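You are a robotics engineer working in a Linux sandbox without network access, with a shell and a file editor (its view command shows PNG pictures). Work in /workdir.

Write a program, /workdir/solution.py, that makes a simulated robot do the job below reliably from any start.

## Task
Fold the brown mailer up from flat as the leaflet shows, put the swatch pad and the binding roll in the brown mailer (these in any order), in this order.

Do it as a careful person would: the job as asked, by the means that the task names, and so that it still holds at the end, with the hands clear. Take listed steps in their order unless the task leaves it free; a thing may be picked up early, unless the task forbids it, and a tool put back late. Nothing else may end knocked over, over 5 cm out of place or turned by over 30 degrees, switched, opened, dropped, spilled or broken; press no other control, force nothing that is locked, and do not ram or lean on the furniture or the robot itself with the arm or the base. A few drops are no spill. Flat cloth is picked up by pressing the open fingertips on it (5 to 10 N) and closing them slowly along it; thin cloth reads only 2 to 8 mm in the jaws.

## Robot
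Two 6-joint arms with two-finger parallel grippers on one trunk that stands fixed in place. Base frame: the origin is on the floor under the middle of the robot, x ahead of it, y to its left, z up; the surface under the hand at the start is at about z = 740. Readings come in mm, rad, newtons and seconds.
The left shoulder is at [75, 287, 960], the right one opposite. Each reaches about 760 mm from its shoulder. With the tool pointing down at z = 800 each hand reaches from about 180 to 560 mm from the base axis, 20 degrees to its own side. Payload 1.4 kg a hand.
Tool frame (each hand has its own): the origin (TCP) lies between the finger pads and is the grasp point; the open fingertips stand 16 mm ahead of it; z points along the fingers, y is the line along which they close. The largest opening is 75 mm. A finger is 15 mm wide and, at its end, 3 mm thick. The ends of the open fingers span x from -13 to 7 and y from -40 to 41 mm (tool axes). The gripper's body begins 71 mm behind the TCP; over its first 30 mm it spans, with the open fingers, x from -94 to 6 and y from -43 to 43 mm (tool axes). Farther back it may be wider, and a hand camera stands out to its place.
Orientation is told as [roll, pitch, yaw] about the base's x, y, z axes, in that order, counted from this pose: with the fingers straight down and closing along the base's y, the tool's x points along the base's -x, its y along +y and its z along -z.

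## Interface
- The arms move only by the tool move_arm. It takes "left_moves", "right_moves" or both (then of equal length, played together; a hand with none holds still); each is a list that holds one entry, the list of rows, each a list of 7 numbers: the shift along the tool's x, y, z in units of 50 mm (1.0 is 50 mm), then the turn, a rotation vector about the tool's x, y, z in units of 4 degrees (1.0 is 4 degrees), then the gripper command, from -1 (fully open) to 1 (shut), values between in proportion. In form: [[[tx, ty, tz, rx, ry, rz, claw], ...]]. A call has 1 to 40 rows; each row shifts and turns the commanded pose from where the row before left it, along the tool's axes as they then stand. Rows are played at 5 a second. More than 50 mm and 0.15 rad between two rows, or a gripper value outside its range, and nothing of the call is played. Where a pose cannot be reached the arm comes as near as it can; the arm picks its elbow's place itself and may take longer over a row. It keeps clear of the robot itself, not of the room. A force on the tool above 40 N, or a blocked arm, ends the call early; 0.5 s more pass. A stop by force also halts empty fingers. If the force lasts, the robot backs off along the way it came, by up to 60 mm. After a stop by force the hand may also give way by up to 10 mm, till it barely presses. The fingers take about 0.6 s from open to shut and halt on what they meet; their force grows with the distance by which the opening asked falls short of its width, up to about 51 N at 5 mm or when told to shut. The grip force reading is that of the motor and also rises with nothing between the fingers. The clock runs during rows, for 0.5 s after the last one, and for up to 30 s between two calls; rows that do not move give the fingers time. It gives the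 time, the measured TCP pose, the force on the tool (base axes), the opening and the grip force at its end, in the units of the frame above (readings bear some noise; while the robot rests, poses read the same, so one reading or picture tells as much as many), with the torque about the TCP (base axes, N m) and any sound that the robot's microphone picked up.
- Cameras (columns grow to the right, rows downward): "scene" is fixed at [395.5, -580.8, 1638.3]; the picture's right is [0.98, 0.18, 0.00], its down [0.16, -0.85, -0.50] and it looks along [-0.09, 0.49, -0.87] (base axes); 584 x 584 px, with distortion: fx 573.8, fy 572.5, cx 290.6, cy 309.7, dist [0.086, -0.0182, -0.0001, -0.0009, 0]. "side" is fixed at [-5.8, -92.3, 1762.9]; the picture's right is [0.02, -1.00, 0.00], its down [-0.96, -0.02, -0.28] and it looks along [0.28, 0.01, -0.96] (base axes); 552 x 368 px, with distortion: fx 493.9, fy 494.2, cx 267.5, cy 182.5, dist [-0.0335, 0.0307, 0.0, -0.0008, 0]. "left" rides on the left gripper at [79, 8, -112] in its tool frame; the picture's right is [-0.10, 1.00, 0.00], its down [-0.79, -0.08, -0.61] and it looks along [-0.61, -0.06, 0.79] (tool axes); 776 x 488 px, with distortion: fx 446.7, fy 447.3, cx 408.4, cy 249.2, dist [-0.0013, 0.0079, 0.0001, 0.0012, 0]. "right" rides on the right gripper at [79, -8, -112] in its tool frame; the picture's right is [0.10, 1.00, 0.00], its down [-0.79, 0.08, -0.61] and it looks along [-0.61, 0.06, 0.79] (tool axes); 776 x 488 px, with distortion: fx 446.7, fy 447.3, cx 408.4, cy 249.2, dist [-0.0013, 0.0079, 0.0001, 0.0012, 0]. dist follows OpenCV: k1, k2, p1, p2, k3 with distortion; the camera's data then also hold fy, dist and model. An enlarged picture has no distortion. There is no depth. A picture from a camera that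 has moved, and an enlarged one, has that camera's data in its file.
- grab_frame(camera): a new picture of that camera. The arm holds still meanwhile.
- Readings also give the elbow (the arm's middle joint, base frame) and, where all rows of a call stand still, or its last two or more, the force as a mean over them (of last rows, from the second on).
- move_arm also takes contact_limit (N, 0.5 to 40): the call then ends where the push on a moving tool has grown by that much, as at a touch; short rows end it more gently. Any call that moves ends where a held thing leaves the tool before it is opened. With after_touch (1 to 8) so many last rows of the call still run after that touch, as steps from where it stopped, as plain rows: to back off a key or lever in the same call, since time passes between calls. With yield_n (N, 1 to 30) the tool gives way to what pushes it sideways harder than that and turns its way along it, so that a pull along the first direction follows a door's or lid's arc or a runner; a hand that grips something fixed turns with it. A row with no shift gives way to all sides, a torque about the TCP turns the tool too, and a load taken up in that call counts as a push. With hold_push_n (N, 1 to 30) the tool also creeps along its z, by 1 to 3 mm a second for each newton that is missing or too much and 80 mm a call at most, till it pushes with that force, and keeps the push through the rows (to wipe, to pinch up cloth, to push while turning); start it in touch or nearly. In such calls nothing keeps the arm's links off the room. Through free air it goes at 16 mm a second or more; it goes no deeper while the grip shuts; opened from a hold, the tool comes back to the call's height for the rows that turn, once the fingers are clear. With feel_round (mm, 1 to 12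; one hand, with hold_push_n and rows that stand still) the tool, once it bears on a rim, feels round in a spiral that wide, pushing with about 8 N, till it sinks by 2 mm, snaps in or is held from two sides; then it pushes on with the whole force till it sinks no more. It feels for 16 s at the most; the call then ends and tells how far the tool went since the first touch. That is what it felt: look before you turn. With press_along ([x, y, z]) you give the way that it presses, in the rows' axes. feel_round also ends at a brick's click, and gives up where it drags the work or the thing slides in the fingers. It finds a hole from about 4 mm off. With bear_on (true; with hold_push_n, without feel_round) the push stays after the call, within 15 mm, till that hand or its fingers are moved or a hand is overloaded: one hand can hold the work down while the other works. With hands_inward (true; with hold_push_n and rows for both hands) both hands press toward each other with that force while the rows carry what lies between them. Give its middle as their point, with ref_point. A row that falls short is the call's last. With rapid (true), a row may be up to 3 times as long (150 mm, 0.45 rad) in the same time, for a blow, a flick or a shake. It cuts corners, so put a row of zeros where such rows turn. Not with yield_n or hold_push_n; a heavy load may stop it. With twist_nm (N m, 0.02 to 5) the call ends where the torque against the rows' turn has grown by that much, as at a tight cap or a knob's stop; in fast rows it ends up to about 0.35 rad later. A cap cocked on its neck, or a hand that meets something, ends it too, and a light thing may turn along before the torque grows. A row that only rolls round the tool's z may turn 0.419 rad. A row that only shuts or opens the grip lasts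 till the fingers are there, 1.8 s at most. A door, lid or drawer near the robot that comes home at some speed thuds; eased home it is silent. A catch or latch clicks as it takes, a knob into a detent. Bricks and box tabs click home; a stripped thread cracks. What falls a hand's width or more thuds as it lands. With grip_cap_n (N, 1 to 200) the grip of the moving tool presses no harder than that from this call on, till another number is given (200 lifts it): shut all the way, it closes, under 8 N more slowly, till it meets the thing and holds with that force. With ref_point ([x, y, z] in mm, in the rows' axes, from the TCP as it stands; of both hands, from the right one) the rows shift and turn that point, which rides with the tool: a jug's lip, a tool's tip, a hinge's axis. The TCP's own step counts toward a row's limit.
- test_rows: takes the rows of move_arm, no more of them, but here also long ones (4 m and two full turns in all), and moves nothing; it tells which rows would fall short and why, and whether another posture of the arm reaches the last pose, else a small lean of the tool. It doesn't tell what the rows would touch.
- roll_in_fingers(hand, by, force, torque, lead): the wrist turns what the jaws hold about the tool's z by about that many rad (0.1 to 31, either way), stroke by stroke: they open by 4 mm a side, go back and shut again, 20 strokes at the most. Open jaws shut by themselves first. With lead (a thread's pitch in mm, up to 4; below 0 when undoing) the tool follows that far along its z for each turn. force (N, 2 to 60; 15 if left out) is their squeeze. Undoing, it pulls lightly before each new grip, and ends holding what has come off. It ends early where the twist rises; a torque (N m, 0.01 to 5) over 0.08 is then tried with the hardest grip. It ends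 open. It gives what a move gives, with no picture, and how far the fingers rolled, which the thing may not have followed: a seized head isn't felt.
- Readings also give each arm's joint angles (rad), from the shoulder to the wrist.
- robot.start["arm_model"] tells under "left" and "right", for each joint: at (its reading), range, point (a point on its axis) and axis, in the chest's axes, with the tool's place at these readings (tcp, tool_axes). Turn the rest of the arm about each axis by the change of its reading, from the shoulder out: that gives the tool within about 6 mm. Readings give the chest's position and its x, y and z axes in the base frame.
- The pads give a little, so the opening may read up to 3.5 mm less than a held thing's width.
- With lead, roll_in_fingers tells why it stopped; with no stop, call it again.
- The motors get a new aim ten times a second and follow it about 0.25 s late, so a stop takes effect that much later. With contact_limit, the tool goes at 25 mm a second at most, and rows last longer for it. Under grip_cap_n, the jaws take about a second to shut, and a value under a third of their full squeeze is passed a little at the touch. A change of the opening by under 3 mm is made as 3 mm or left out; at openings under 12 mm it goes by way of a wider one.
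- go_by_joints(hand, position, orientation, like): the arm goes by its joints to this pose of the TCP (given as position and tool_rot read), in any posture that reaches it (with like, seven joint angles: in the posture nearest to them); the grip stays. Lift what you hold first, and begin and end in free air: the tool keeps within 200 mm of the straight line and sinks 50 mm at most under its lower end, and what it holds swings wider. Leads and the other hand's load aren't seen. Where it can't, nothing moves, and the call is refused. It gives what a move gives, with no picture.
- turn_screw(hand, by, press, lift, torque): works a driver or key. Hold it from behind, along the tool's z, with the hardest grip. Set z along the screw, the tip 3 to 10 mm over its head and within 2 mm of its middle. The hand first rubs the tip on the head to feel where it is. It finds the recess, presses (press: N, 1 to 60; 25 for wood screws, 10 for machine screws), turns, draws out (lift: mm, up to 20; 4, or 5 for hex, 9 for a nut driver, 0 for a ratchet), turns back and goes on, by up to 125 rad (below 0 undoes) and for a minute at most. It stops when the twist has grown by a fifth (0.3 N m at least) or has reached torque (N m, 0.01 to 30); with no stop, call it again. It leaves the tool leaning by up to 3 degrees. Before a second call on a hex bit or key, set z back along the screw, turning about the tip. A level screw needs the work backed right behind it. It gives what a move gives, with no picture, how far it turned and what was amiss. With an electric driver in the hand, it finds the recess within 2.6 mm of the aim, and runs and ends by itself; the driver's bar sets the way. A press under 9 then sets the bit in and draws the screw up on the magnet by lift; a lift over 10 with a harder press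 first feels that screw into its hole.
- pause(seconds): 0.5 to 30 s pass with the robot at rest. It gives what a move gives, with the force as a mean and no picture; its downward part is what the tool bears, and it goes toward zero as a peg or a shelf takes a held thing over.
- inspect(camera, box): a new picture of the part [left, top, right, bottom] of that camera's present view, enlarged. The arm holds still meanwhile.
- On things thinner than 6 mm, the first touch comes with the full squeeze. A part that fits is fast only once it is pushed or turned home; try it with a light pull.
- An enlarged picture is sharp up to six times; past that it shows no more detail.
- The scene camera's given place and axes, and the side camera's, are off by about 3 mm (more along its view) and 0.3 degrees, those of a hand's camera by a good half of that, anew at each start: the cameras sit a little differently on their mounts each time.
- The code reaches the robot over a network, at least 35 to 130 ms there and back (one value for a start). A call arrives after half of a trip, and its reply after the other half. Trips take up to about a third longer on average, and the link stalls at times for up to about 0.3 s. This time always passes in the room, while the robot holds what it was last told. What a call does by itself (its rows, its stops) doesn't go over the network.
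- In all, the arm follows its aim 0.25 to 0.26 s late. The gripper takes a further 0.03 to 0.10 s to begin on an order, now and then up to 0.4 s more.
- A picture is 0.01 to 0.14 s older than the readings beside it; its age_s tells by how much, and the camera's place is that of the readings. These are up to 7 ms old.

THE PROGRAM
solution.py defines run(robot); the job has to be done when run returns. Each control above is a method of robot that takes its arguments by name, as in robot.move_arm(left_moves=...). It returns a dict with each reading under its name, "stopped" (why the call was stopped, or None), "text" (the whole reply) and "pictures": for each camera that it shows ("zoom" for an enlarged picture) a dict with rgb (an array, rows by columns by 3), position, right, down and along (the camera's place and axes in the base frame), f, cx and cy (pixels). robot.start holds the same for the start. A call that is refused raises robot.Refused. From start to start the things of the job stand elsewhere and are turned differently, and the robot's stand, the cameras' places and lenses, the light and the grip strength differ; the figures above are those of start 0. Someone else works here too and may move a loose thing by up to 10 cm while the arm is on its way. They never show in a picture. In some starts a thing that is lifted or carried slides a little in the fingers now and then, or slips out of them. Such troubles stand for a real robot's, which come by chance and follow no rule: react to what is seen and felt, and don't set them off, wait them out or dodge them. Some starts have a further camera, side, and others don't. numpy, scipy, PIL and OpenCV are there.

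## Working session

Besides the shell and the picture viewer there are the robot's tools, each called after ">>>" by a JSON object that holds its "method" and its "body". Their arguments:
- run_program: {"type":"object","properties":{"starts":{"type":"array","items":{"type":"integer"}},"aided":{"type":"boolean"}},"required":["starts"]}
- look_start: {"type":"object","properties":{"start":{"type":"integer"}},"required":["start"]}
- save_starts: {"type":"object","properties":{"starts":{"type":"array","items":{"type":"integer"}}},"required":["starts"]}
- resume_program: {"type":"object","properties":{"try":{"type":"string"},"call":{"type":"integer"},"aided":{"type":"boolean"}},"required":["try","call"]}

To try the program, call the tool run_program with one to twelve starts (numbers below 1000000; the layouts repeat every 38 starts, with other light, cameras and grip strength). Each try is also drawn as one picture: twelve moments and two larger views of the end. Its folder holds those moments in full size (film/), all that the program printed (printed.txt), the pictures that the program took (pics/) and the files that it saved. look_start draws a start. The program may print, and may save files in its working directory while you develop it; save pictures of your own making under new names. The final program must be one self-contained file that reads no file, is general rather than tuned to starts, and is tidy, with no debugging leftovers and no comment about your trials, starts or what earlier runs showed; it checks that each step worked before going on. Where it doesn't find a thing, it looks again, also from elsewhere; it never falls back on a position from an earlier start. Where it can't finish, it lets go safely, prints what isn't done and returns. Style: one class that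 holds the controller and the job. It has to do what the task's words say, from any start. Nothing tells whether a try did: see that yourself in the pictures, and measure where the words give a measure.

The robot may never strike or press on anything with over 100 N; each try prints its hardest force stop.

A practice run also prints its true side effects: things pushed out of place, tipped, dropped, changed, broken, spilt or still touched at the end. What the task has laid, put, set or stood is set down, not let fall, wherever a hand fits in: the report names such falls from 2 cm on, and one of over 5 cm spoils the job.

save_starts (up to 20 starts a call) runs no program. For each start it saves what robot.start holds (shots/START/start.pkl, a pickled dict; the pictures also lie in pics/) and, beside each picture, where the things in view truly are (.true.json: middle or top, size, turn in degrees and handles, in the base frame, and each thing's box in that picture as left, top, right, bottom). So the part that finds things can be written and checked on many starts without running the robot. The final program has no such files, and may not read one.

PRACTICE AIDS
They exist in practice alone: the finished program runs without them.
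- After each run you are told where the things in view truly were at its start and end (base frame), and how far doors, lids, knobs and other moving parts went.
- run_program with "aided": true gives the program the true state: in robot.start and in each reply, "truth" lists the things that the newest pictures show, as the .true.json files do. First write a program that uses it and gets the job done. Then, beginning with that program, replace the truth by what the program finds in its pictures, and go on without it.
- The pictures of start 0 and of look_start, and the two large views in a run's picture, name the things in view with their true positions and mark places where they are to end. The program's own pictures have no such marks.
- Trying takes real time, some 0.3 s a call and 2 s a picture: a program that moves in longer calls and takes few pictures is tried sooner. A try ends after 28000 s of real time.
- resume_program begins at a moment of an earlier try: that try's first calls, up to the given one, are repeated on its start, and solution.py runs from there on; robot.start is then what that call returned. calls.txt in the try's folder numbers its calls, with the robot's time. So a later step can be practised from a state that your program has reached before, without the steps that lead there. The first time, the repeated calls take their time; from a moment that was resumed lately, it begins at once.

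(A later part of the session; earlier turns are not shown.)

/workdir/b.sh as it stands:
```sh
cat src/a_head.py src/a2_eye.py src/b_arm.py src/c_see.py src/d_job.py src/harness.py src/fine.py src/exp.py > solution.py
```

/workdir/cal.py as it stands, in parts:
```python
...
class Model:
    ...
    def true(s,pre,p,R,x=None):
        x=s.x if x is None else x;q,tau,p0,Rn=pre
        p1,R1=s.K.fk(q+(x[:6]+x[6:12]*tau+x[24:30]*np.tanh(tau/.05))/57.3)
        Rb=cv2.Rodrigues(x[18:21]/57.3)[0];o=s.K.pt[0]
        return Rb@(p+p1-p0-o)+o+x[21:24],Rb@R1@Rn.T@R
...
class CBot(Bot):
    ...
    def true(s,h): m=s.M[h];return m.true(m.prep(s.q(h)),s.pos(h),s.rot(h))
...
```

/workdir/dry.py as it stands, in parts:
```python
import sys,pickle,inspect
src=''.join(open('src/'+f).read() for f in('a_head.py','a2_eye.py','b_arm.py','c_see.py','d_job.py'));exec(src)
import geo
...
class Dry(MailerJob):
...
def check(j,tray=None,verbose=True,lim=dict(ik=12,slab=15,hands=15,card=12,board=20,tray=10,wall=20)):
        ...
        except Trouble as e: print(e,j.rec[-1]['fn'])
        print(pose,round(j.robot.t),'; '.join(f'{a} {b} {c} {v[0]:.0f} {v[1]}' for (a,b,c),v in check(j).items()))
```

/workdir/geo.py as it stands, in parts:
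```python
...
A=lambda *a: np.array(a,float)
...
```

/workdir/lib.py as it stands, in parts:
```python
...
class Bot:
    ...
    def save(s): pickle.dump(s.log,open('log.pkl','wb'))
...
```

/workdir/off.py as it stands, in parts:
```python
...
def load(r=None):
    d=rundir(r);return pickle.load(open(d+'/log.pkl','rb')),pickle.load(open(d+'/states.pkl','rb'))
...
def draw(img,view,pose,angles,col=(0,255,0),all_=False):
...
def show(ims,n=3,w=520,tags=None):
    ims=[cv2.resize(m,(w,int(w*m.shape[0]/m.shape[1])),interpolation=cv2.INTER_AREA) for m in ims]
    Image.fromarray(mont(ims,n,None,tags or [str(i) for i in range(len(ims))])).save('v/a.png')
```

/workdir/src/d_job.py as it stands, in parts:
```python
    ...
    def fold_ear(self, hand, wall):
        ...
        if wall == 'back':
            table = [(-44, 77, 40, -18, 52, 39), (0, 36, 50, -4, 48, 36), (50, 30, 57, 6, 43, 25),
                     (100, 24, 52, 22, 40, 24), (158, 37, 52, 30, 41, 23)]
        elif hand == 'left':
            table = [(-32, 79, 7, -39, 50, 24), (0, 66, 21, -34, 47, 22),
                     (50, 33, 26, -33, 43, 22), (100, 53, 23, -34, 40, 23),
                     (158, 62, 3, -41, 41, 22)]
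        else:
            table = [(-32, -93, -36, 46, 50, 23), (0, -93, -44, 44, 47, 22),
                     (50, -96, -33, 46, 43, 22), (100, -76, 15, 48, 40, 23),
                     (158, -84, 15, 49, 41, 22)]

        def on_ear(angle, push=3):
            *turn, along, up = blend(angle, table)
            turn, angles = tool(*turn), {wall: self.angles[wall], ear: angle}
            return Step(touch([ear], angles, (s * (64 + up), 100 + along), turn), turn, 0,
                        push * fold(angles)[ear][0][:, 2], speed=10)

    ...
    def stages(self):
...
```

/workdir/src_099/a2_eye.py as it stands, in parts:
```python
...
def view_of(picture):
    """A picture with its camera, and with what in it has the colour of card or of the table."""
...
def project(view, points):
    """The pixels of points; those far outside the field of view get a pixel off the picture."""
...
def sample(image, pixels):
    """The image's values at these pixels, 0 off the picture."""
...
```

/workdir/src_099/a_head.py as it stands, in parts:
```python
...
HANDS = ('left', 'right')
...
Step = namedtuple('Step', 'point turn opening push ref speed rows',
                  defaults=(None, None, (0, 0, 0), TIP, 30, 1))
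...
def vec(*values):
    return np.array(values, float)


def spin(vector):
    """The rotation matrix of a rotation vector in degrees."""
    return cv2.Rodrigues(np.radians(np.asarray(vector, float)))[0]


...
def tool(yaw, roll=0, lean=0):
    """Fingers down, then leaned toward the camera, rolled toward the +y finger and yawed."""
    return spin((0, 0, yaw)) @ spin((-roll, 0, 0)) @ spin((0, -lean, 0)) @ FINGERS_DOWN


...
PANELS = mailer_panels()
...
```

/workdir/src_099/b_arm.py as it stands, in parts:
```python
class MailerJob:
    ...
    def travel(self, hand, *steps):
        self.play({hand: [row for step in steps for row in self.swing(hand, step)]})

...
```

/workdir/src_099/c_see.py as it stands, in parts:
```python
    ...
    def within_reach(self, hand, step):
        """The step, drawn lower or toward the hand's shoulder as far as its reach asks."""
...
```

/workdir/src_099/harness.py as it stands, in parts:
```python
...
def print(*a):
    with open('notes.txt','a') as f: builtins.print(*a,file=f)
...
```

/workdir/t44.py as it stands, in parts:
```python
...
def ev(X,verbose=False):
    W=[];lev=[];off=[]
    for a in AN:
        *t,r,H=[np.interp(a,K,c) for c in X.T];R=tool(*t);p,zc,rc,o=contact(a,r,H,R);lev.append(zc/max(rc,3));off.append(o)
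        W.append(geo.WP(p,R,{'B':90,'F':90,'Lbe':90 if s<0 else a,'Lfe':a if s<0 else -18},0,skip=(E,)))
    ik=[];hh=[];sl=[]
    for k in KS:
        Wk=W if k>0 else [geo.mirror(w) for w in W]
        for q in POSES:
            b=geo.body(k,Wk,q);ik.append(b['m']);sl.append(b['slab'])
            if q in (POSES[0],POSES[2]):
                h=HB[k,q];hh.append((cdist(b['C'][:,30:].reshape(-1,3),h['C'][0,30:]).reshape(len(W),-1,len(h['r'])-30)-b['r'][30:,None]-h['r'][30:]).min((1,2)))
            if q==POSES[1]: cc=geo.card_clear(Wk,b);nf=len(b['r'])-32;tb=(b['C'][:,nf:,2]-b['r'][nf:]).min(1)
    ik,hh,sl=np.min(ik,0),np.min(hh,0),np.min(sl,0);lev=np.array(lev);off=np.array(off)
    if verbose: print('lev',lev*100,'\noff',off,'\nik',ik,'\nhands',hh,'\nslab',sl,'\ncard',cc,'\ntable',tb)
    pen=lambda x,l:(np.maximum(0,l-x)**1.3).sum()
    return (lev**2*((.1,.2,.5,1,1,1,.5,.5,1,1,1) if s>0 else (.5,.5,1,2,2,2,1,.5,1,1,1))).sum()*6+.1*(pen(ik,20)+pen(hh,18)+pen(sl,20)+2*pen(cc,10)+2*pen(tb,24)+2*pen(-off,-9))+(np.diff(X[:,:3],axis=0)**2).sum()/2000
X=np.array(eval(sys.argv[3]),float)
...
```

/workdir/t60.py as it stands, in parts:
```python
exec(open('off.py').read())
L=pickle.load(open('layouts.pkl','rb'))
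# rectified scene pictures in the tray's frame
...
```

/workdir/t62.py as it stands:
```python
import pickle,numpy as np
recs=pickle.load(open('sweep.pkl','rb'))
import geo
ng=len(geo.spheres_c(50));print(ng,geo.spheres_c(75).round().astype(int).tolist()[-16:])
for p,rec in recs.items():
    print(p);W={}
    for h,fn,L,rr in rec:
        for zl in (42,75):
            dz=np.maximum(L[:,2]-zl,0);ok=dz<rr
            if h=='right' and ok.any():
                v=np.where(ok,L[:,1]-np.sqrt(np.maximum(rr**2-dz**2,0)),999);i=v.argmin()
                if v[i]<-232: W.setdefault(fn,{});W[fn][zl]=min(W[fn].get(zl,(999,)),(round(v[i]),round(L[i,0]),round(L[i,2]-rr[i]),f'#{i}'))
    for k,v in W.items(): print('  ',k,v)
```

```bash
cd /workdir; python3 - <<'E'
import pickle,numpy as np,cv2
from PIL import Image
L=pickle.load(open('layouts.pkl','rb'))
print(L[0])
exec(open('src/a_head.py').read())
ims=[]
for k in range(38):
    d=L[k];im=np.full((170,200,3),255,np.uint8)
    f=lambda P:np.int32(np.c_[(500-P[:,1])/5,(880-P[:,0])/4.6]*16)
    f=lambda P:np.int32(np.c_[(540-P[:,1])/5,(880-P[:,0])/5]*16)
    R=lambda a:spin((0,0,a))[:2,:2].T
    box=lambda c,s,a:np.array([(1,1),(1,-1),(-1,-1),(-1,1)])*s/2@R(a)+c
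    for p in PANELS.values(): cv2.fillPoly(im,[f(p.corners@R(d['M'][2])+d['M'][:2])],(200,150,90),cv2.LINE_AA,4)
    if d['tray'] is not None:
        t=np.array(d['tray'][:2]);cv2.polylines(im,[f(box(t,np.array((244,272)),0))],True,(0,0,0),1,cv2.LINE_AA,4)
        cv2.polylines(im,[f(np.array([(t[0]-189,-600),(t[0]-189,t[1]+765),(t[0]+411,t[1]+765),(t[0]+411,-600)]))],False,(0,0,255),1,cv2.LINE_AA,4)
        cv2.polylines(im,[f(np.array([(t[0]+205,t[1]+100),(t[0]+205,t[1]+320),(t[0]+330,t[1]+320)]))],False,(0,150,0),1,cv2.LINE_AA,4)
    cv2.fillPoly(im,[f(box(np.array(d['pad'][:2]),np.array((93,53)),d['pad'][2]))],(0,0,120),cv2.LINE_AA,4)
    cv2.circle(im,tuple(f(np.array([d['roll'][:2]]))[0].tolist()),int(27/5*16),(180,0,0),-1,cv2.LINE_AA,4)
    cv2.line(im,(0,96),(200,96),(200,200,200));cv2.line(im,(108,0),(108,170),(200,200,200))
    cv2.putText(im,str(k),(2,12),0,.4,(0,0,0));cv2.rectangle(im,(0,0),(199,169),(0,0,0));ims.append(im)
ims+=[ims[0]*0]*2
Image.fromarray(np.vstack([np.hstack(ims[i:i+8]) for i in range(0,40,8)])).save('v/a.png')
E
```

```text
{'M': [np.float64(264.0), np.float64(113.0), -7.0], 'pad': [365.0, -191.0, 107.0], 'roll': [259.0, -192.0, -101.0], 'tray': [289.0, -385.0, -90.0]}
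```

View /workdir/v/a.png

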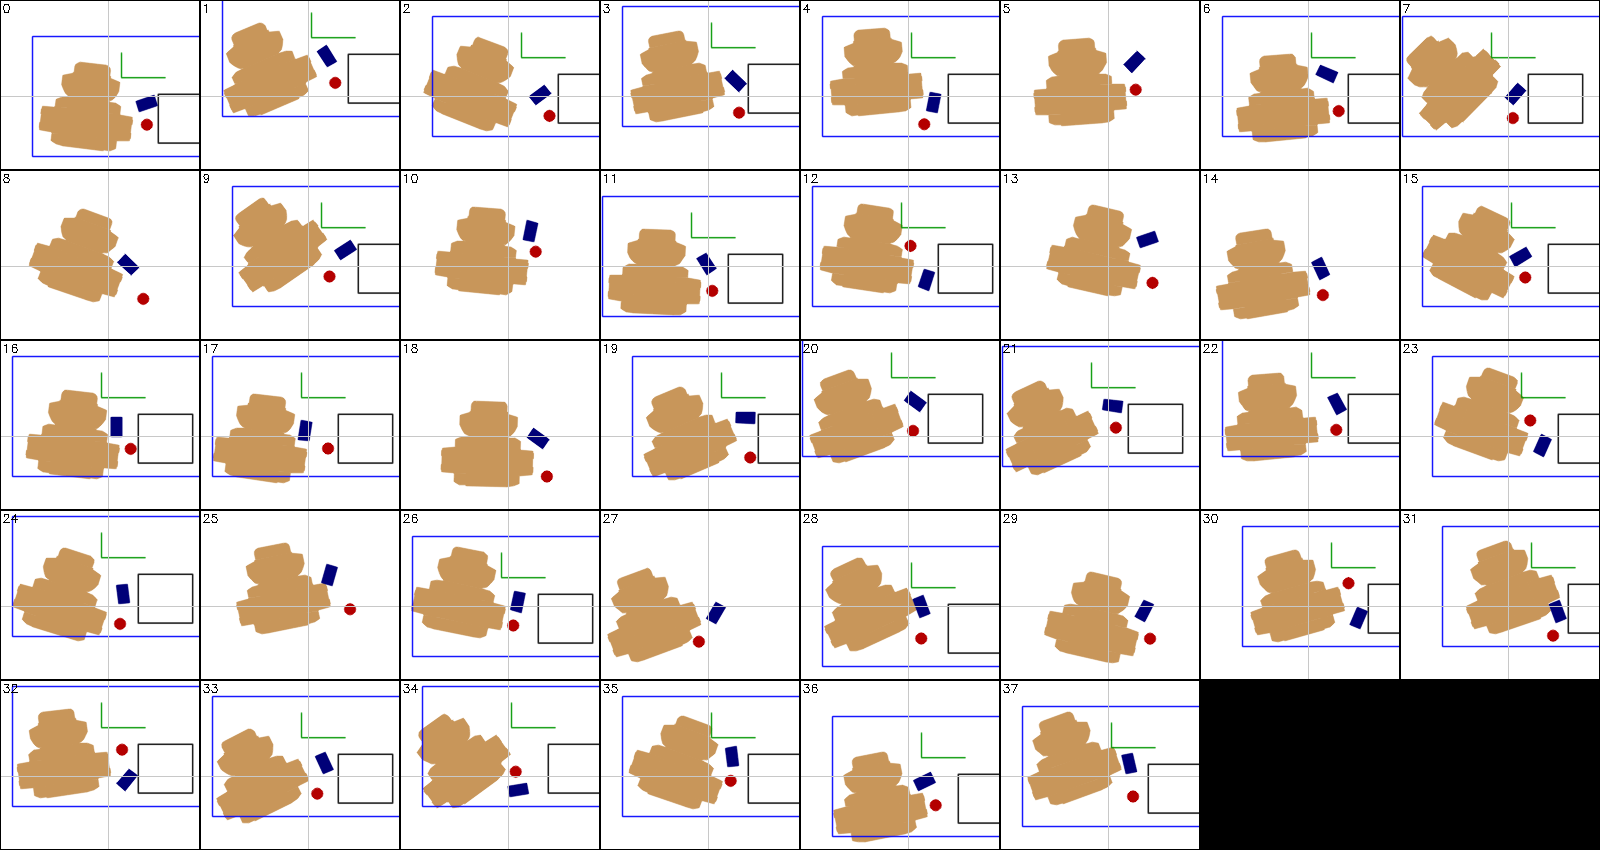

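```bash
cd /workdir; python3 - <<'E'
import pickle,numpy as np,cv2
exec(open('off.py').read())
L=pickle.load(open('layouts.pkl','rb'))
ims=[]
for k in (17,31,28,7,35,12):
    s=pickle.load(open(f'shots/{k}/start.pkl','rb'));p=s['pictures']['side'];v=view_of(p);im=p['rgb'].copy()
    draw(im,v,vec(*L[k]['M']),{},all_=False);ims.append(im);print(k,L[k])
show(ims,3,520,['17','31','28','7','35','12'])
E
```

```text
17 {'M': [np.float64(307.0), np.float64(242.0), -8.0], 'pad': [428.0, 17.0, 171.0], 'roll': [340.0, -98.0, -48.0], 'tray': [389.0, -285.0, -90.0]}
31 {'M': [np.float64(422.0), np.float64(-22.0), 20.0], 'pad': [375.0, -246.0, -159.0], 'roll': [254.0, -223.0, 75.0], 'tray': [389.0, -435.0, -90.0]}
28 {'M': [np.float64(342.0), np.float64(189.0), 25.0], 'pad': [400.0, -65.0, 21.0], 'roll': [240.0, -64.0, -55.0], 'tray': [289.0, -335.0, -90.0]}
7 {'M': [np.float64(434.0), np.float64(243.0), 45.0], 'pad': [412.0, -35.0, -41.0], 'roll': [292.0, -22.0, -62.0], 'tray': [389.0, -235.0, -90.0]}
35 {'M': [np.float64(397.0), np.float64(164.0), -20.0], 'pad': [499.0, -118.0, -173.0], 'roll': [378.0, -111.0, 120.0], 'tray': [389.0, -335.0, -90.0]}
12 {'M': [np.float64(407.0), np.float64(208.0), -9.0], 'pad': [334.0, -90.0, -18.0], 'roll': [503.0, -10.0, -69.0], 'tray': [389.0, -285.0, -90.0]}
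```

View /workdir/v/a.png

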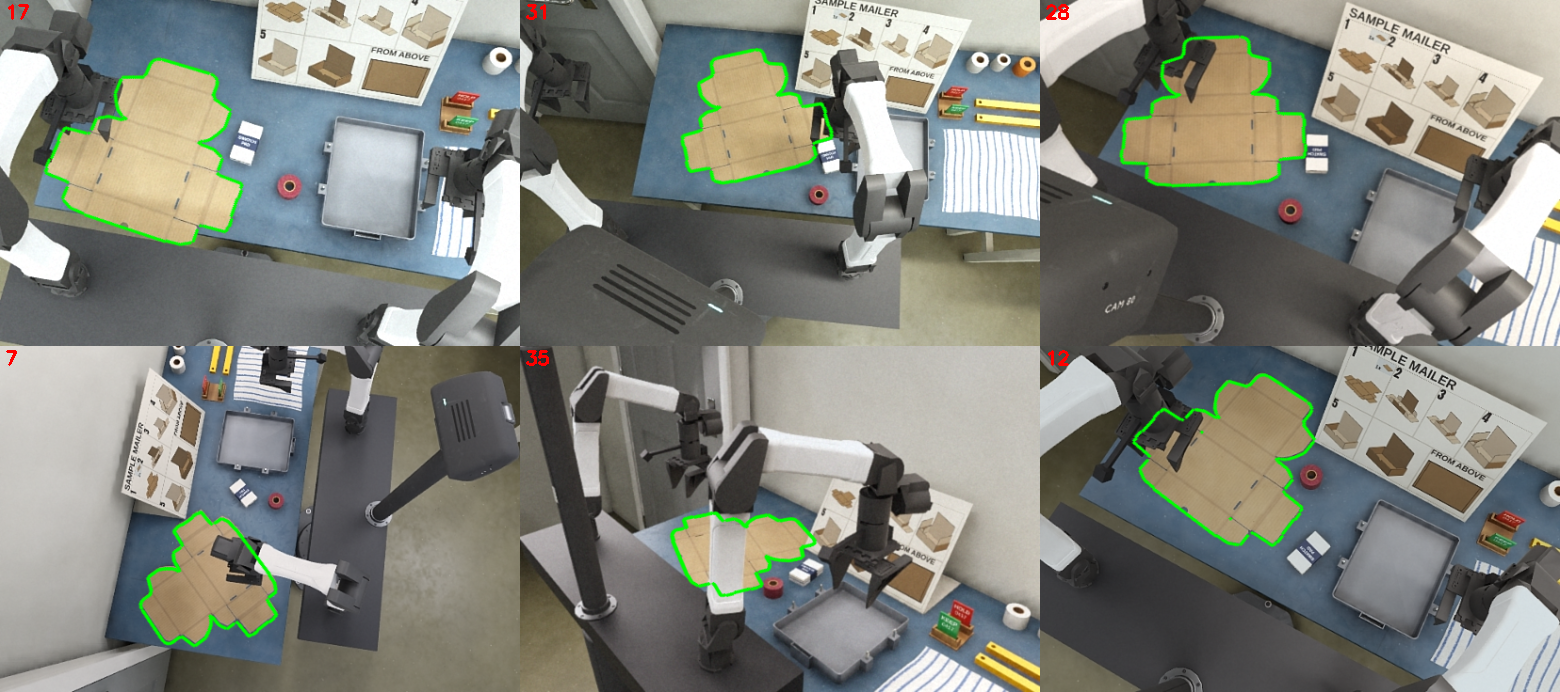

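```bash
cd /workdir; python3 - <<'E'
import pickle,numpy as np,cv2,json,glob
exec(open('off.py').read())
L=pickle.load(open('layouts.pkl','rb'))
def dist(poly,P):
    return min(-cv2.pointPolygonTest(np.float32(poly),(float(p[0]),float(p[1])),True) for p in P)
for k in range(38):
    d=L[k];R=lambda a:spin((0,0,a))[:2,:2].T
    T={}
    for f in glob.glob(f'shots/{k}/**/*.true.json',recursive=True):
        j=json.load(open(f));j=j if isinstance(j,list) else j.get('things',j)
        for t in j: T[t['name']]=t
    e=np.linspace(-1,1,21);box=np.vstack([np.c_[e*46.5,0*e+s*26.5] for s in(1,-1)]+[np.c_[0*e+s*46.5,e*26.5] for s in(1,-1)])
    P=(box@R(d['pad'][2])+d['pad'][:2]-d['M'][:2])@R(d['M'][2]).T
    r=(np.array(d['roll'][:2])-d['M'][:2])@R(d['M'][2]).T
    pad=[t for n,t in T.items() if 'swatch' in n][0]
    print(k,'pad gap',round(min(dist(p.corners,P) for p in PANELS.values())),'roll gap',round(min(dist(p.corners,[r]) for p in PANELS.values())-27),'z',pad['centre'][2],pad['size'],'pad uv',P.mean(0).round(),'roll uv',r.round(),end=' | ' if k%2==0 else '\n')
print(pad);print([t for n,t in T.items() if 'roll' in n][0])
E
```

```text
0 pad gap 48 roll gap 48 z 752.0 [93.0, 53.0, 25.0] pad uv [ 137. -289.] roll uv [  32. -303.] | 1 pad gap 54 roll gap 73 z 752.0 [93.0, 53.0, 25.0] pad uv [  16. -314.] roll uv [-123. -301.]
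2 pad gap 77 roll gap 146 z 752.0 [93.0, 53.0, 25.0] pad uv [ 147. -317.] roll uv [  68. -400.] | 3 pad gap 20 roll gap 90 z 752.0 [93.0, 53.0, 25.0] pad uv [  -4. -296.] roll uv [-163. -279.]
4 pad gap 34 roll gap 83 z 752.0 [93.0, 53.0, 25.0] pad uv [ -92. -278.] roll uv [-195. -222.] | 5 pad gap 72 roll gap 25 z 752.0 [93.0, 53.0, 25.0] pad uv [ 169. -283.] roll uv [  30. -280.]
6 pad gap 43 roll gap 25 z 752.0 [93.0, 53.0, 25.0] pad uv [ 183. -238.] roll uv [  -9. -278.] | 7 pad gap 71 roll gap 139 z 752.0 [93.0, 53.0, 25.0] pad uv [-212. -181.] roll uv [-288.  -87.]
8 pad gap 23 roll gap 111 z 752.0 [93.0, 53.0, 25.0] pad uv [ 115. -237.] roll uv [ -20. -366.] | 9 pad gap 69 roll gap 73 z 752.0 [93.0, 53.0, 25.0] pad uv [-156. -273.] roll uv [-218. -132.]
10 pad gap 51 roll gap 34 z 752.0 [93.0, 53.0, 25.0] pad uv [ 208. -223.] roll uv [ 109. -260.] | 11 pad gap 45 roll gap 36 z 752.0 [93.0, 53.0, 25.0] pad uv [ 142. -253.] roll uv [   8. -289.]
12 pad gap 47 roll gap 20 z 752.0 [93.0, 53.0, 25.0] pad uv [ -25. -306.] roll uv [ 129. -200.] | 13 pad gap 37 roll gap 51 z 752.0 [93.0, 53.0, 25.0] pad uv [ 192. -233.] roll uv [ -12. -305.]
14 pad gap 49 roll gap 40 z 752.0 [93.0, 53.0, 25.0] pad uv [  58. -303.] roll uv [ -75. -290.] | 15 pad gap 29 roll gap 31 z 752.0 [93.0, 53.0, 25.0] pad uv [ 161. -212.] roll uv [  79. -279.]
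16 pad gap 20 roll gap 31 z 752.0 [93.0, 53.0, 25.0] pad uv [ 149. -202.] roll uv [  48. -286.] | 17 pad gap 18 roll gap 82 z 752.0 [93.0, 53.0, 25.0] pad uv [ 151. -206.] roll uv [  80. -332.]
18 pad gap 42 roll gap 48 z 752.0 [93.0, 53.0, 25.0] pad uv [ 124. -250.] roll uv [ -65. -300.] | 19 pad gap 31 roll gap 81 z 752.0 [93.0, 53.0, 25.0] pad uv [  29. -312.] roll uv [-162. -257.]
20 pad gap 54 roll gap 28 z 752.0 [93.0, 53.0, 25.0] pad uv [  39. -327.] roll uv [ -95. -267.] | 21 pad gap 68 roll gap 67 z 752.0 [93.0, 53.0, 25.0] pad uv [  33. -350.] roll uv [ -72. -318.]
22 pad gap 103 roll gap 69 z 752.0 [93.0, 53.0, 25.0] pad uv [ 117. -341.] roll uv [ -13. -323.] | 23 pad gap 58 roll gap 31 z 752.0 [93.0, 53.0, 25.0] pad uv [  29. -315.] roll uv [ 125. -215.]
24 pad gap 76 roll gap 54 z 752.0 [93.0, 53.0, 25.0] pad uv [ 171. -278.] roll uv [  25. -309.] | 25 pad gap 1 roll gap 75 z 752.0 [93.0, 53.0, 25.0] pad uv [  96. -256.] roll uv [ -93. -321.]
26 pad gap 29 roll gap 30 z 752.0 [93.0, 53.0, 25.0] pad uv [  95. -283.] roll uv [ -25. -285.] | 27 pad gap 36 roll gap 14 z 752.0 [93.0, 53.0, 25.0] pad uv [ -33. -317.] roll uv [-137. -186.]
28 pad gap 1 roll gap 69 z 752.0 [93.0, 53.0, 25.0] pad uv [ -55. -255.] roll uv [-199. -186.] | 29 pad gap 44 roll gap 36 z 752.0 [93.0, 53.0, 25.0] pad uv [ 170. -232.] roll uv [  41. -291.]
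30 pad gap 55 roll gap 31 z 752.0 [93.0, 53.0, 25.0] pad uv [-116. -284.] roll uv [  65. -283.] | 31 pad gap 6 roll gap 81 z 752.0 [93.0, 53.0, 25.0] pad uv [-121. -194.] roll uv [-227. -131.]
32 pad gap 52 roll gap 49 z 752.0 [93.0, 53.0, 25.0] pad uv [ -91. -306.] roll uv [  61. -303.] | 33 pad gap 79 roll gap 54 z 752.0 [93.0, 53.0, 25.0] pad uv [ -17. -334.] roll uv [-139. -236.]
34 pad gap 63 roll gap 28 z 752.0 [93.0, 53.0, 25.0] pad uv [-225. -155.] roll uv [-144. -198.] | 35 pad gap 43 roll gap 17 z 752.0 [93.0, 53.0, 25.0] pad uv [ 192. -230.] roll uv [  76. -265.]
36 pad gap 19 roll gap 25 z 752.0 [93.0, 53.0, 25.0] pad uv [ 116. -247.] roll uv [ -11. -279.] | 37 pad gap 20 roll gap 100 z 752.0 [93.0, 53.0, 25.0] pad uv [ -42. -275.] roll uv [-204. -240.]
{'name': 'swatch pad', 'centre': [465.0, -104.0, 752.0], 'size': [93.0, 53.0, 25.0], 'yaw': 13.0, 'tilt': 0, 'foot_top_z': [740.0, 765.0], 'box': [115, 200, 226, 296]}
{'name': 'binding roll', 'centre': [300.0, -123.0, 756.0], 'size': [54.0, 54.0, 32.0], 'yaw': -154.0, 'tilt': 0, 'foot_top_z': [740.0, 772.0], 'box': [1, 45, 106, 129]}
```

```bash
cd /workdir; sed -e 's/^POSES=.*/POSES=[(380,40,6),(380,140,10),(385,250,8),(420,50,14),(420,240,14)]/' t44.py > t64.py
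python3 - <<'E'
s=open('/workdir/t64.py').read()
s=s.replace("tb=(b['C'][:,nf:,2]-b['r'][nf:]).min(1)","tb=(b['C'][:,nf:,2]-b['r'][nf:]).min(1);Cc=b['C'];far=-Cc[...,1]+b['r']*.7;low=(Cc[...,2]-b['r']-np.interp(far,(235,260,320,345),(-20,52,52,78))).min(1)")
s=s.replace("'\\ntable',tb)","'\\ntable',tb,'\\nlow',low)").replace("+2*pen(tb,24)","+2*pen(tb,24)+2*pen(low,0)")
open('/workdir/t64.py','w').write(s)
E
(python3 t64.py front "[-1]" "[(-93,-36,46,50,23),(-93,-44,44,47,22),(-96,-33,46,43,22),(-76,15,48,40,23),(-84,15,49,41,22)]" 100 > o1.txt &
python3 t64.py front "[-1]" "[(-120,-30,20,50,23),(-120,-30,20,47,22),(-110,-23,30,43,22),(-76,15,40,40,23),(-84,15,45,41,22)]" 100 > o2.txt; wait); cat o1.txt; tail -9 o2.txt
```

```text
lev [45. 44. 44. 46. 53. 72. 95. 81. 78. 76. 87.] 
off [8. 6. 5. 4. 2. 3. 4. 4. 4. 3. 2.] 
ik [ 16.  17.  21.  38.  57.  81. 102.  50.  40.  36.  36.] 
hands [161. 162. 159. 153. 144. 131. 107.  90.  75.  63.  57.] 
slab [ 25.  23.  16.  42.  67.  96. 165. 180. 172. 166. 164.] 
card [29. 29. 22. 22. 22. 22. 22. 13. 15. 21. 12.] 
table [29. 29. 29. 29. 29. 29. 32. 29. 28. 27. 25.] 
low [-23. -24. -27. -26. -23. -23. -20. -23. -24.   4.  25.]
front 34.34813378790498 [[-32, -93, -32, 34, 52, 22], [0, -105, -43, 31, 48, 22], [50, -113, -37, 34, 44, 22], [100, -54, 24, 45, 42, 22], [158, -91, 14, 50, 42, 22]]
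lev [ 43.  44.  45.  46.  50.  64. 100.  68.  69.  71.  76.] 
off [6. 5. 5. 4. 3. 2. 7. 3. 3. 3. 3.] 
ik [28. 27. 28. 46. 35. 21. 83. 76. 54. 34. 19.] 
hands [138. 144. 151. 145. 137. 125.  94.  95.  77.  63.  54.] 
slab [ 47.  43.  37.  59.  83. 111. 177. 151. 176. 164. 149.] 
card [40. 32. 23. 22. 22. 22. 23. 11. 10. 18.  9.] 
table [57. 53. 44. 46. 48. 51. 52. 34. 31. 27. 23.] 
low [ 5.  5.  3.  3.  2.  2.  0.  4.  1.  9. 23.]
front 33.5605487851893 [[-32, -105, -35, 34, 52, 22], [0, -112, -46, 30, 48, 22], [50, -113, -36, 35, 44, 22], [100, -73, 12, 39, 42, 22], [158, -85, 18, 47, 42, 22]]
lev [ 45.  45.  45.  46.  49.  64. 101.  79.  76.  72.  78.] 
off [8. 6. 5. 4. 3. 2. 7. 6. 4. 3. 2.] 
ik [29. 28. 29. 22. 19. 18. 83. 33. 24. 19. 17.] 
hands [150. 156. 160. 152. 141. 125.  94.  74.  63.  54.  51.] 
slab [ 50.  46.  36.  62.  88. 117. 165. 170. 159. 151. 147.] 
card [40. 32. 23. 22. 22. 22. 23. 12. 13. 11.  9.] 
table [53. 49. 41. 44. 47. 51. 58. 53. 45. 37. 30.] 
low [ 3.  3.  2.  2.  1.  0.  6.  1.  3. 23. 34.]
```

```bash
cd /workdir; python3 t64.py front "[-1]" "[(-98,-33,34,51,22),(-107,-44,31,48,22),(-111,-36,34,43,22),(-64,18,42,41,22),(-86,16,48,41,22)]" 0 | tail -8
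python3 - <<'E'
s=open('/workdir/src/d_job.py').read()
old=s[s.index("            table = [(-32, -93, -36, 46"):s.index("        def on_ear(")]
new='''            table = [(-32, -98, -33, 34, 51, 22), (0, -107, -44, 31, 48, 22),
                     (50, -111, -36, 34, 43, 22), (100, -64, 18, 42, 41, 22),
                     (158, -86, 16, 48, 41, 22)]

'''
open('/workdir/src/d_job.py','w').write(s.replace(old,new))
E
python3 t61.py; python3 t62.py | tail -14
```

```text
lev [ 46.  45.  45.  47.  51.  69. 104.  75.  74.  73.  81.] 
off [7. 6. 5. 4. 3. 2. 8. 4. 4. 3. 2.] 
ik [29. 27. 28. 44. 38. 33. 83. 51. 39. 30. 24.] 
hands [141. 147. 155. 146. 136. 122.  93.  82.  70.  59.  54.] 
slab [ 49.  44.  36.  59.  82. 109. 170. 175. 171. 161. 154.] 
card [40. 32. 23. 22. 22. 23. 23.  9. 11. 17. 14.] 
table [56. 51. 43. 46. 49. 52. 56. 44. 38. 33. 28.] 
low [ 4.  4.  2.  2.  2.  2.  4. -8. -1. 16. 28.]
   roll_side<close_side {75: (-319, 17, 68, '#49'), 42: (-281, -45, 40, '#55')}
   trace<roll_side {42: (-275, -45, 40, '#55'), 75: (-313, 17, 68, '#49')}
(410, 70, 15)
   land<raise_front_wall {75: (-237, -162, 47, '#76')}
   raise_front_wall<bend {75: (-237, -162, 48, '#76')}
   follow<raise_front_wall {75: (-237, -141, 48, '#76')}
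   fold_ear<bend {75: (-317, -118, 63, '#76'), 42: (-250, -64, 39, '#76')}
   follow<fold_ear {75: (-327, -79, 54, '#76'), 42: (-266, 49, 39, '#56')}
   land<raise_side {75: (-272, -5, 67, '#53'), 42: (-256, -15, 37, '#31')}
   raise_side<bend {42: (-286, -26, 37, '#39'), 75: (-313, 44, 67, '#49')}
   crease_top<close_side {75: (-270, -26, 72, '#39')}
   trace<crease_top {75: (-262, -26, 74, '#39')}
   roll_side<close_side {75: (-310, 42, 71, '#56'), 42: (-279, -14, 39, '#41')}
   trace<roll_side {42: (-272, -14, 39, '#41'), 75: (-304, 42, 71, '#56')}
```

View /workdir/v/a.png

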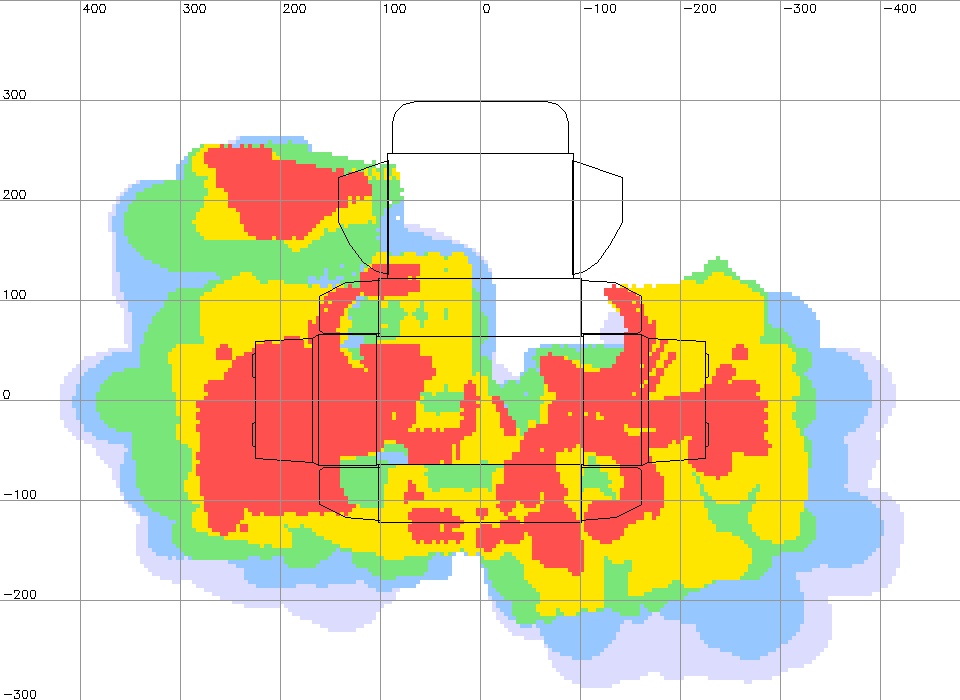

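```bash
cd /workdir; cat > t65.py <<'E'
import sys,time
part=int(sys.argv[1]);sys.argv=['x']
exec(open('dry.py').read().split("if __name__")[0])
poses=[(x,y,a) for x in (365,385,410,435) for y in (0,60,150,230,280) for a in (-6,2,10,18,26)]
out={}
for pose in poses[part::2]:
    j=Dry(30,pose)
    try:
        for h in HANDS: j.travel(h,j.within_reach(h,Step((20,170,190),tool(-75,0,10))))
        j.rec=[]
        for st in j.stages()[1:]: st()
        j.rec=j.rec[::2];w=check(j,lim=dict(ik=99,slab=99,hands=99,card=-99))
        out[pose]={k:min([(v[0],a+b) for (a,b,c),v in w.items() if c==k] or [(99,'')]) for k in('ik','slab','hands')}
    except Trouble as e: out[pose]=j.rec[-1]['fn']+str(e)[4:5]
    pickle.dump(out,open(f'grid{part}.pkl','wb'))
E
time (python3 t65.py 0 & python3 t65.py 1; wait)
python3 - <<'E'
import pickle
o={**pickle.load(open('/workdir/grid0.pkl','rb')),**pickle.load(open('/workdir/grid1.pkl','rb'))}
for x in (365,385,410,435):
    for y in (0,60,150,230,280):
        print(x,y,end=': ')
        for a in (-6,2,10,18,26):
            r=o[x,y,a]
            print(f"{r[:9]+r[-1]:>14}" if isinstance(r,str) else f"{r['ik'][0]:6.0f}/{r['slab'][0]:3.0f}/{r['hands'][0]:3.0f}",end=' ')
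        print()
E
```

```text
Still running in the background as job /tmp/bash_jobs.1000/bd09af24749d (pid 12796).
```

```bash
cd /workdir; cat > t66.py <<'E'
exec(open('off.py').read())
import json
ims=[];tags=[]
for k in range(38):
    s=pickle.load(open(f'shots/{k}/start.pkl','rb'))
    for cam in ('right',):
        f=glob.glob(f'shots/{k}/**/*{cam}*.true.json',recursive=True)[0];j=json.load(open(f));j=j if isinstance(j,list) else j.get('things',j)
        for t in j:
            if t['name'] in('swatch pad','binding roll'):
                l,u,r,b=t['box'];c=((l+r)//2,(u+b)//2);w=max(r-l,b-u)*.75
                if 60<c[0]<716 and 50<c[1]<438:
                    ims.append(cv2.resize(cv2.getRectSubPix(s['pictures'][cam]['rgb'],(int(2*w),int(2*w)),c),(130,130)));tags.append(str(k))
print(len(ims));show(ims[:44],11,130,tags[:44])
E
python3 t66.py
```

```text
Traceback (most recent call last):
  File "/workdir/t66.py", line 10, in <module>
    l,u,r,b=t['box'];c=((l+r)//2,(u+b)//2);w=max(r-l,b-u)*.75
            ~^^^^^^^
KeyError: 'box'
```

View /workdir/v/a.png

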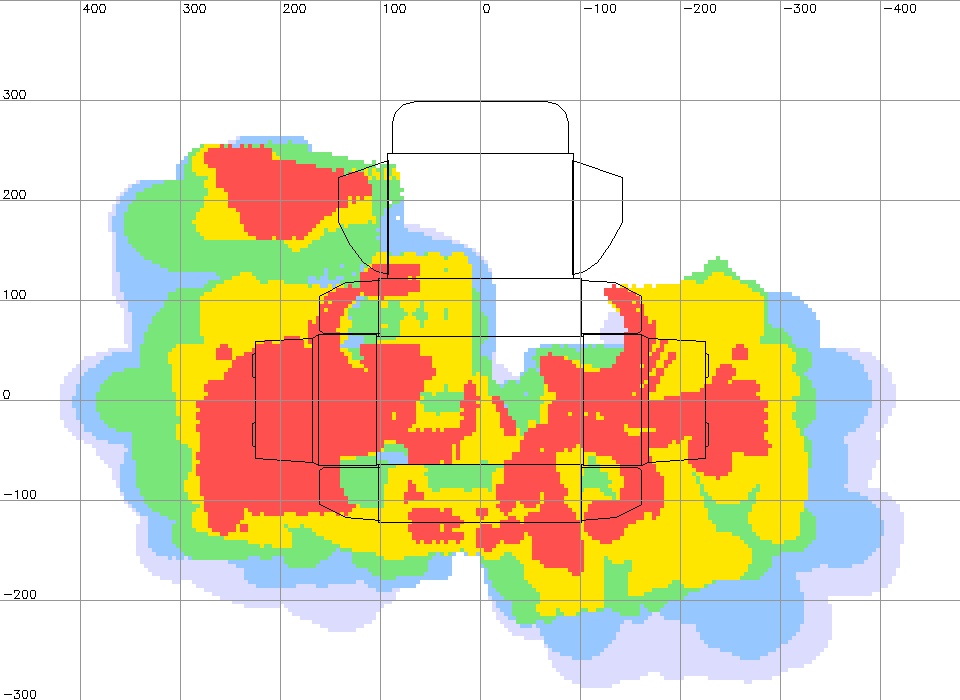

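```bash
cd /workdir; cat /tmp/bash_jobs.1000/bd09af24749d/stdout; sed -i "s/if t\['name'\] in('swatch pad','binding roll'):/if t['name'] in('swatch pad','binding roll') and 'box' in t:/" t66.py; python3 t66.py
```

```text
365 0:     fold_ear<r     fold_ear<r     12/ 11/ 24     follow<for     fold_ear<r 
365 60:     12/ -0/ 30     11/ 13/ 28     21/ 17/ 27     fold_ear<l     follow<for 
365 150:     25/ -0/ 30     21/ 13/ 28      9/ 23/ 30     follow<fol     follow<fol 
365 230:     lift_lid<l     square_frl     19/ 23/ 31     square_frl     follow<fol 
365 280:     lift_lid<l     lift_lid<l     square_frl     19/ 24/ 34     follow<for 
385 0:     fold_ear<r      3/ 22/ 28     24/ 26/ 25     follow<for     fold_ear<r 
385 60:     20/ 13/ 30     22/ 28/ 28     36/ 32/ 28     -0/ 15/ 24     follow<for 
385 150:     13/ 17/ 30     36/ 32/ 28     23/ 39/ 30     19/ 21/ 28     follow<fol 
385 230:     lift_lid<l     fold_ear<l     29/ 43/ 30     13/ 23/ 31      3/  7/ 30 
385 280:     lift_lid<l     lift_lid<l     fold_ear<l     12/ 41/ 34     fold_ear<r 
410 0:     crease_wal     13/ 41/ 28     20/ 46/ 26     follow<for     fold_ear<r 
410 60:     18/ 24/ 30     36/ 45/ 28     42/ 53/ 29     18/ 40/ 25     follow<for 
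410 150:     raise_bacl     35/ 50/ 28     40/ 60/ 30     32/ 45/ 28     13/  6/ 27 
410 230:     lift_lid<l     raise_bacl     24/ 64/ 31     23/ 47/ 31     fold_ear<r 
410 280:     lift_lid<l     lift_lid<l     fold_ear<l     follow<for     fold_ear<r 
435 0:     crease_wal     crease_wal     crease_wal     follow<for     fold_ear<r 
435 60:     raise_bacl     12/ 65/ 28     28/ 74/ 30     13/ 65/ 26     follow<for 
435 150:     lift_lid<l     17/ 69/ 28     33/ 81/ 30     34/ 69/ 30     follow<for 
435 230:     lift_lid<l     lift_lid<l     13/ 86/ 35      2/ 71/ 30     fold_ear<r 
435 280:     lift_lid<l     lift_lid<l     lift_lid<l     fold_ear<r     fold_ear<r 
23
```

View /workdir/v/a.png

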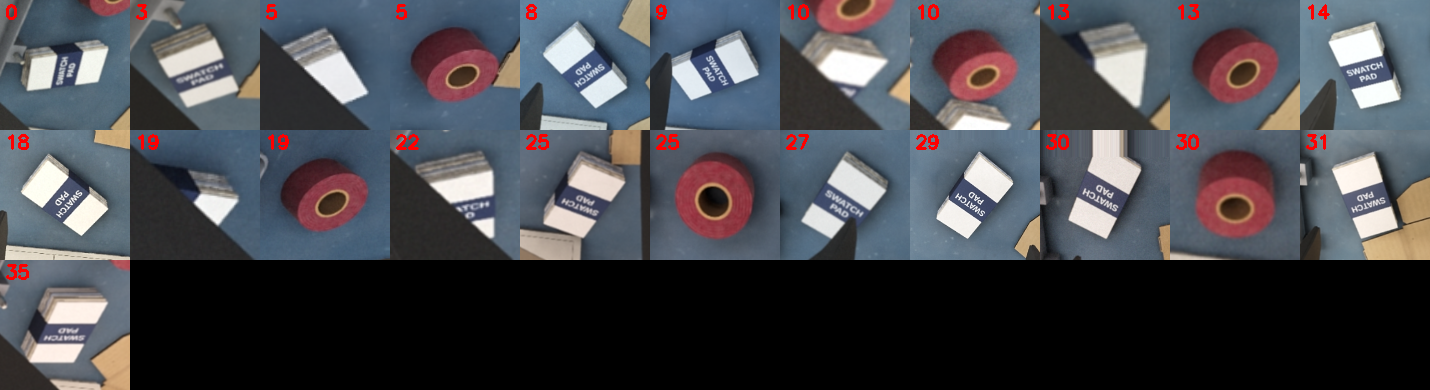

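```bash
cd /workdir; python3 - <<'E'
import pickle,numpy as np
L=pickle.load(open('layouts.pkl','rb'))
from collections import defaultdict
D=defaultdict(list)
for k,d in L.items(): D[None if d['tray'] is None else tuple(d['tray'][:2])].append(k)
print(dict(D))
recs=pickle.load(open('sweep.pkl','rb'))
for p,rec in recs.items():
    C=np.vstack([c for h,f,c,r in rec]);R=np.concatenate([r for h,f,c,r in rec]);F=sum(([f]*len(r) for h,f,c,r in rec),[])
    ue=C[:,0]+1.12*R-.5*C[:,2];out=[]
    for v in range(-120,-380,-30):
        m=np.where(abs(C[:,1]-v)<R+15,ue,-999);i=m.argmax();out.append(f'{v}:{m[i]:.0f}{F[i][:4]}')
    print(p,' '.join(out))
    out=[]
    for u in range(-210,130,30):
        dz=np.maximum(C[:,2]-62,0);rr=np.sqrt(np.maximum(R**2-dz**2,0));m=np.where((abs(C[:,0]-u)<rr+15)&(dz<R),C[:,1]-rr,999);out.append(f'{u}:{m.min():.0f}')
    print('   ',' '.join(out))
E
cat > t67.py <<'E'
import sys;A=sys.argv;sys.argv=['x']
exec(open('dry.py').read().split("if __name__")[0].replace("exec(src)","exec(src.replace('if room < 0:','if 0:'))"))
for pose in eval(A[1]):
    j=Dry(30,pose)
    for h in HANDS: j.travel(h,j.within_reach(h,Step((20,170,190),tool(-75,0,10))))
    j.rec=[]
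    for st in j.stages()[1:]: st()
    print(pose,'; '.join(f'{a} {b} {c} {v[0]:.0f} {v[1]}' for (a,b,c),v in check(j,lim=dict(ik=12,slab=10,hands=12,card=-99)).items()))
E
python3 t67.py "[(372,245,3),(372,270,8)]" > o1.txt & python3 t67.py "[(370,150,2),(400,20,10)]"; wait; cat o1.txt
```

```text
{(289.0, -385.0): [0, 36], (489.0, -335.0): [1, 22], (389.0, -385.0): [2, 9, 19, 23], (439.0, -335.0): [3, 34], (389.0, -335.0): [4, 6, 15, 35], None: [5, 8, 10, 13, 14, 18, 25, 27, 29], (389.0, -235.0): [7], (339.0, -235.0): [11], (389.0, -285.0): [12, 16, 17, 33], (489.0, -235.0): [20], (439.0, -235.0): [21], (439.0, -285.0): [24, 32], (339.0, -285.0): [26], (289.0, -335.0): [28], (389.0, -435.0): [30, 31], (339.0, -335.0): [37]}
(400, 160, 10) -120:97fold -150:95fold -180:89fold -210:92foll -240:92foll -270:88foll -300:63foll -330:30foll -360:-32roll
    -210:-123 -180:-235 -150:-235 -120:-318 -90:-321 -60:-321 -30:-319 0:-306 30:-306 60:-306 90:-283 120:-282
(385, 240, 5) -120:97fold -150:95fold -180:89fold -210:92foll -240:92foll -270:88foll -300:63foll -330:25foll -360:-57crea
    -210:-123 -180:-257 -150:-257 -120:-318 -90:-321 -60:-321 -30:-319 0:-305 30:-270 60:-283 90:-283 120:-282
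(410, 70, 15) -120:97fold -150:95fold -180:89fold -210:92foll -240:92foll -270:88foll -300:63foll -330:35foll -360:-25roll
    -210:-123 -180:-235 -150:-235 -120:-318 -90:-321 -60:-321 -30:-319 0:-306 30:-306 60:-306 90:-283 120:-282
(370, 150, 2) 
(400, 20, 10) 
(372, 245, 3) fold_ear<bend l ik -2 [-13,164,117]M; park<review l ik 9 [-20,170,121]F; square_front_wall<bend l ik -12 [-93,92,106]F
(372, 270, 8) fold_ear<bend l ik 1 [-13,164,117]M; park<review l ik 10 [-90,105,109]F; square_front_wall<bend l ik -12 [-93,92,106]F
```

```bash
cd /workdir; cat > t68.py <<'E'
exec(open('off.py').read())
L=pickle.load(open('layouts.pkl','rb'))
R=lambda a:spin((0,0,a))[:2,:2].T
def col(v,P):
    px=project(v,P);c=sample(v.colour,px);c=c[c.any(1)];return np.median(c,0) if len(c)>len(P)*.8 else None
rows=[]
for k in range(38):
    s=pickle.load(open(f'shots/{k}/start.pkl','rb'));d=L[k]
    for cam in('right','scene'):
        v=view_of(s['pictures'][cam]);T=np.median(v.colour[v.table>.5],0)
        at=lambda name,P,z:np.c_[np.array(P,float)@R(d[name][2])+d[name][:2],np.full(len(P),740+z)]
        w=col(v,at('pad',[(a,b) for a in(-32,32) for b in(-10,0,10)],25));n=col(v,at('pad',[(a,b) for a in(-12,12) for b in(-19,19)],25))
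        r=col(v,at('roll',[(20*np.cos(a),20*np.sin(a)) for a in range(6)],32));c=col(v,at('M',[(a,b) for a in(-30,30) for b in(-150,-120,-60)],3))
        t=None if d['tray'] is None else col(v,at('tray',[(a,b) for a in(-60,0,60) for b in(-60,0,60)],3))
        f=lambda x:'-' if x is None else ','.join(f'{a:.0f}' for a in x)
        if cam=='right' or k%6==0: print(k,cam[0],'T',f(T),'w',f(w),'n',f(n),'r',f(r),'c',f(c),'tray',f(t))
E
python3 t68.py
```

```text
0 r T 81,103,117 w 238,239,231 n 171,176,178 r - c - tray 139,144,145
0 s T 96,114,129 w 255,255,255 n 163,168,185 r 170,80,86 c 216,182,132 tray 112,106,100
1 r T 98,119,135 w - n - r - c - tray 164,162,162
2 r T 69,86,97 w 86,89,93 n 155,161,164 r - c - tray 110,114,114
3 r T 85,102,112 w 229,225,216 n 117,124,130 r - c - tray 156,154,151
4 r T 84,107,124 w - n - r - c - tray 150,153,158
5 r T 78,101,125 w 58,67,74 n 106,106,108 r 104,66,81 c - tray -
6 r T 85,105,122 w - n - r - c - tray 143,143,147
6 s T 93,111,131 w 245,244,245 n 168,171,183 r 112,63,56 c 218,189,147 tray 168,170,177
7 r T 86,106,127 w - n - r - c - tray 146,145,155
8 r T 86,114,139 w 229,240,245 n 137,153,177 r - c 176,163,130 tray -
9 r T 71,98,125 w 222,231,237 n 95,114,139 r 122,53,72 c 159,144,115 tray -
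10 r T 102,122,139 w 152,151,149 n 51,48,44 r 179,91,93 c - tray -
11 r T 75,95,108 w - n - r - c - tray 128,131,131
12 r T 97,112,128 w - n - r - c - tray 155,150,151
12 s T 106,123,141 w 255,255,255 n 194,197,211 r 184,89,97 c 225,196,151 tray 172,170,174
13 r T 83,104,119 w 67,74,79 n 54,53,49 r 83,83,94 c - tray -
14 r T 97,119,134 w 248,251,251 n 209,216,222 r - c 196,170,122 tray -
15 r T 78,103,129 w - n - r - c - tray 129,140,155
16 r T 99,120,137 w - n - r - c - tray 159,160,162
17 r T 79,97,110 w - n - r - c - tray 129,127,128
18 r T 94,112,123 w 255,252,239 n 85,91,111 r - c - tray -
18 s T 88,111,129 w 221,225,228 n 92,99,117 r 115,71,76 c 189,162,119 tray -
19 r T 72,94,115 w 55,65,76 n 61,78,96 r 69,77,96 c - tray 136,139,150
20 r T 86,101,114 w - n - r - c - tray 143,140,140
21 r T 101,127,150 w 123,137,160 n 178,179,184 r - c - tray 179,185,191
22 r T 89,107,125 w 43,41,41 n 43,41,41 r 114,87,83 c - tray 150,149,153
23 r T 78,94,109 w - n - r - c - tray 122,122,126
24 r T 92,111,119 w - n - r - c - tray 151,150,144
24 s T 84,100,107 w 255,245,230 n 189,184,183 r 169,72,75 c 210,172,119 tray 109,97,84
25 r T 82,95,110 w 96,94,102 n 157,150,149 r 76,65,75 c 177,141,103 tray -
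26 r T 85,106,123 w - n - r - c - tray 136,139,144
27 r T 76,96,113 w 67,83,96 n 87,105,127 r - c 166,143,105 tray -
28 r T 77,97,113 w - n - r - c - tray -
29 r T 95,115,133 w 245,242,238 n 65,75,106 r - c - tray -
30 r T 81,94,107 w 236,227,221 n 163,159,166 r 155,68,75 c 182,147,103 tray -
30 s T 76,89,100 w 49,45,43 n 55,50,47 r 136,90,88 c 185,150,103 tray 64,57,54
31 r T 91,110,122 w 139,137,141 n 107,105,110 r - c 191,157,109 tray 192,187,183
32 r T 83,102,115 w - n - r - c - tray 144,144,144
33 r T 74,93,102 w 213,213,205 n 49,56,76 r - c - tray 120,123,119
34 r T 98,128,159 w - n - r - c - tray 153,166,185
35 r T 98,110,123 w 255,241,232 n 188,179,182 r - c - tray 163,152,150
36 r T 89,110,129 w - n - r - c - tray -
36 s T 86,102,116 w 246,238,232 n 187,185,193 r 142,79,78 c 183,150,109 tray 254,253,250
37 r T 86,104,120 w 185,178,170 n 205,200,201 r - c - tray 145,142,145
```

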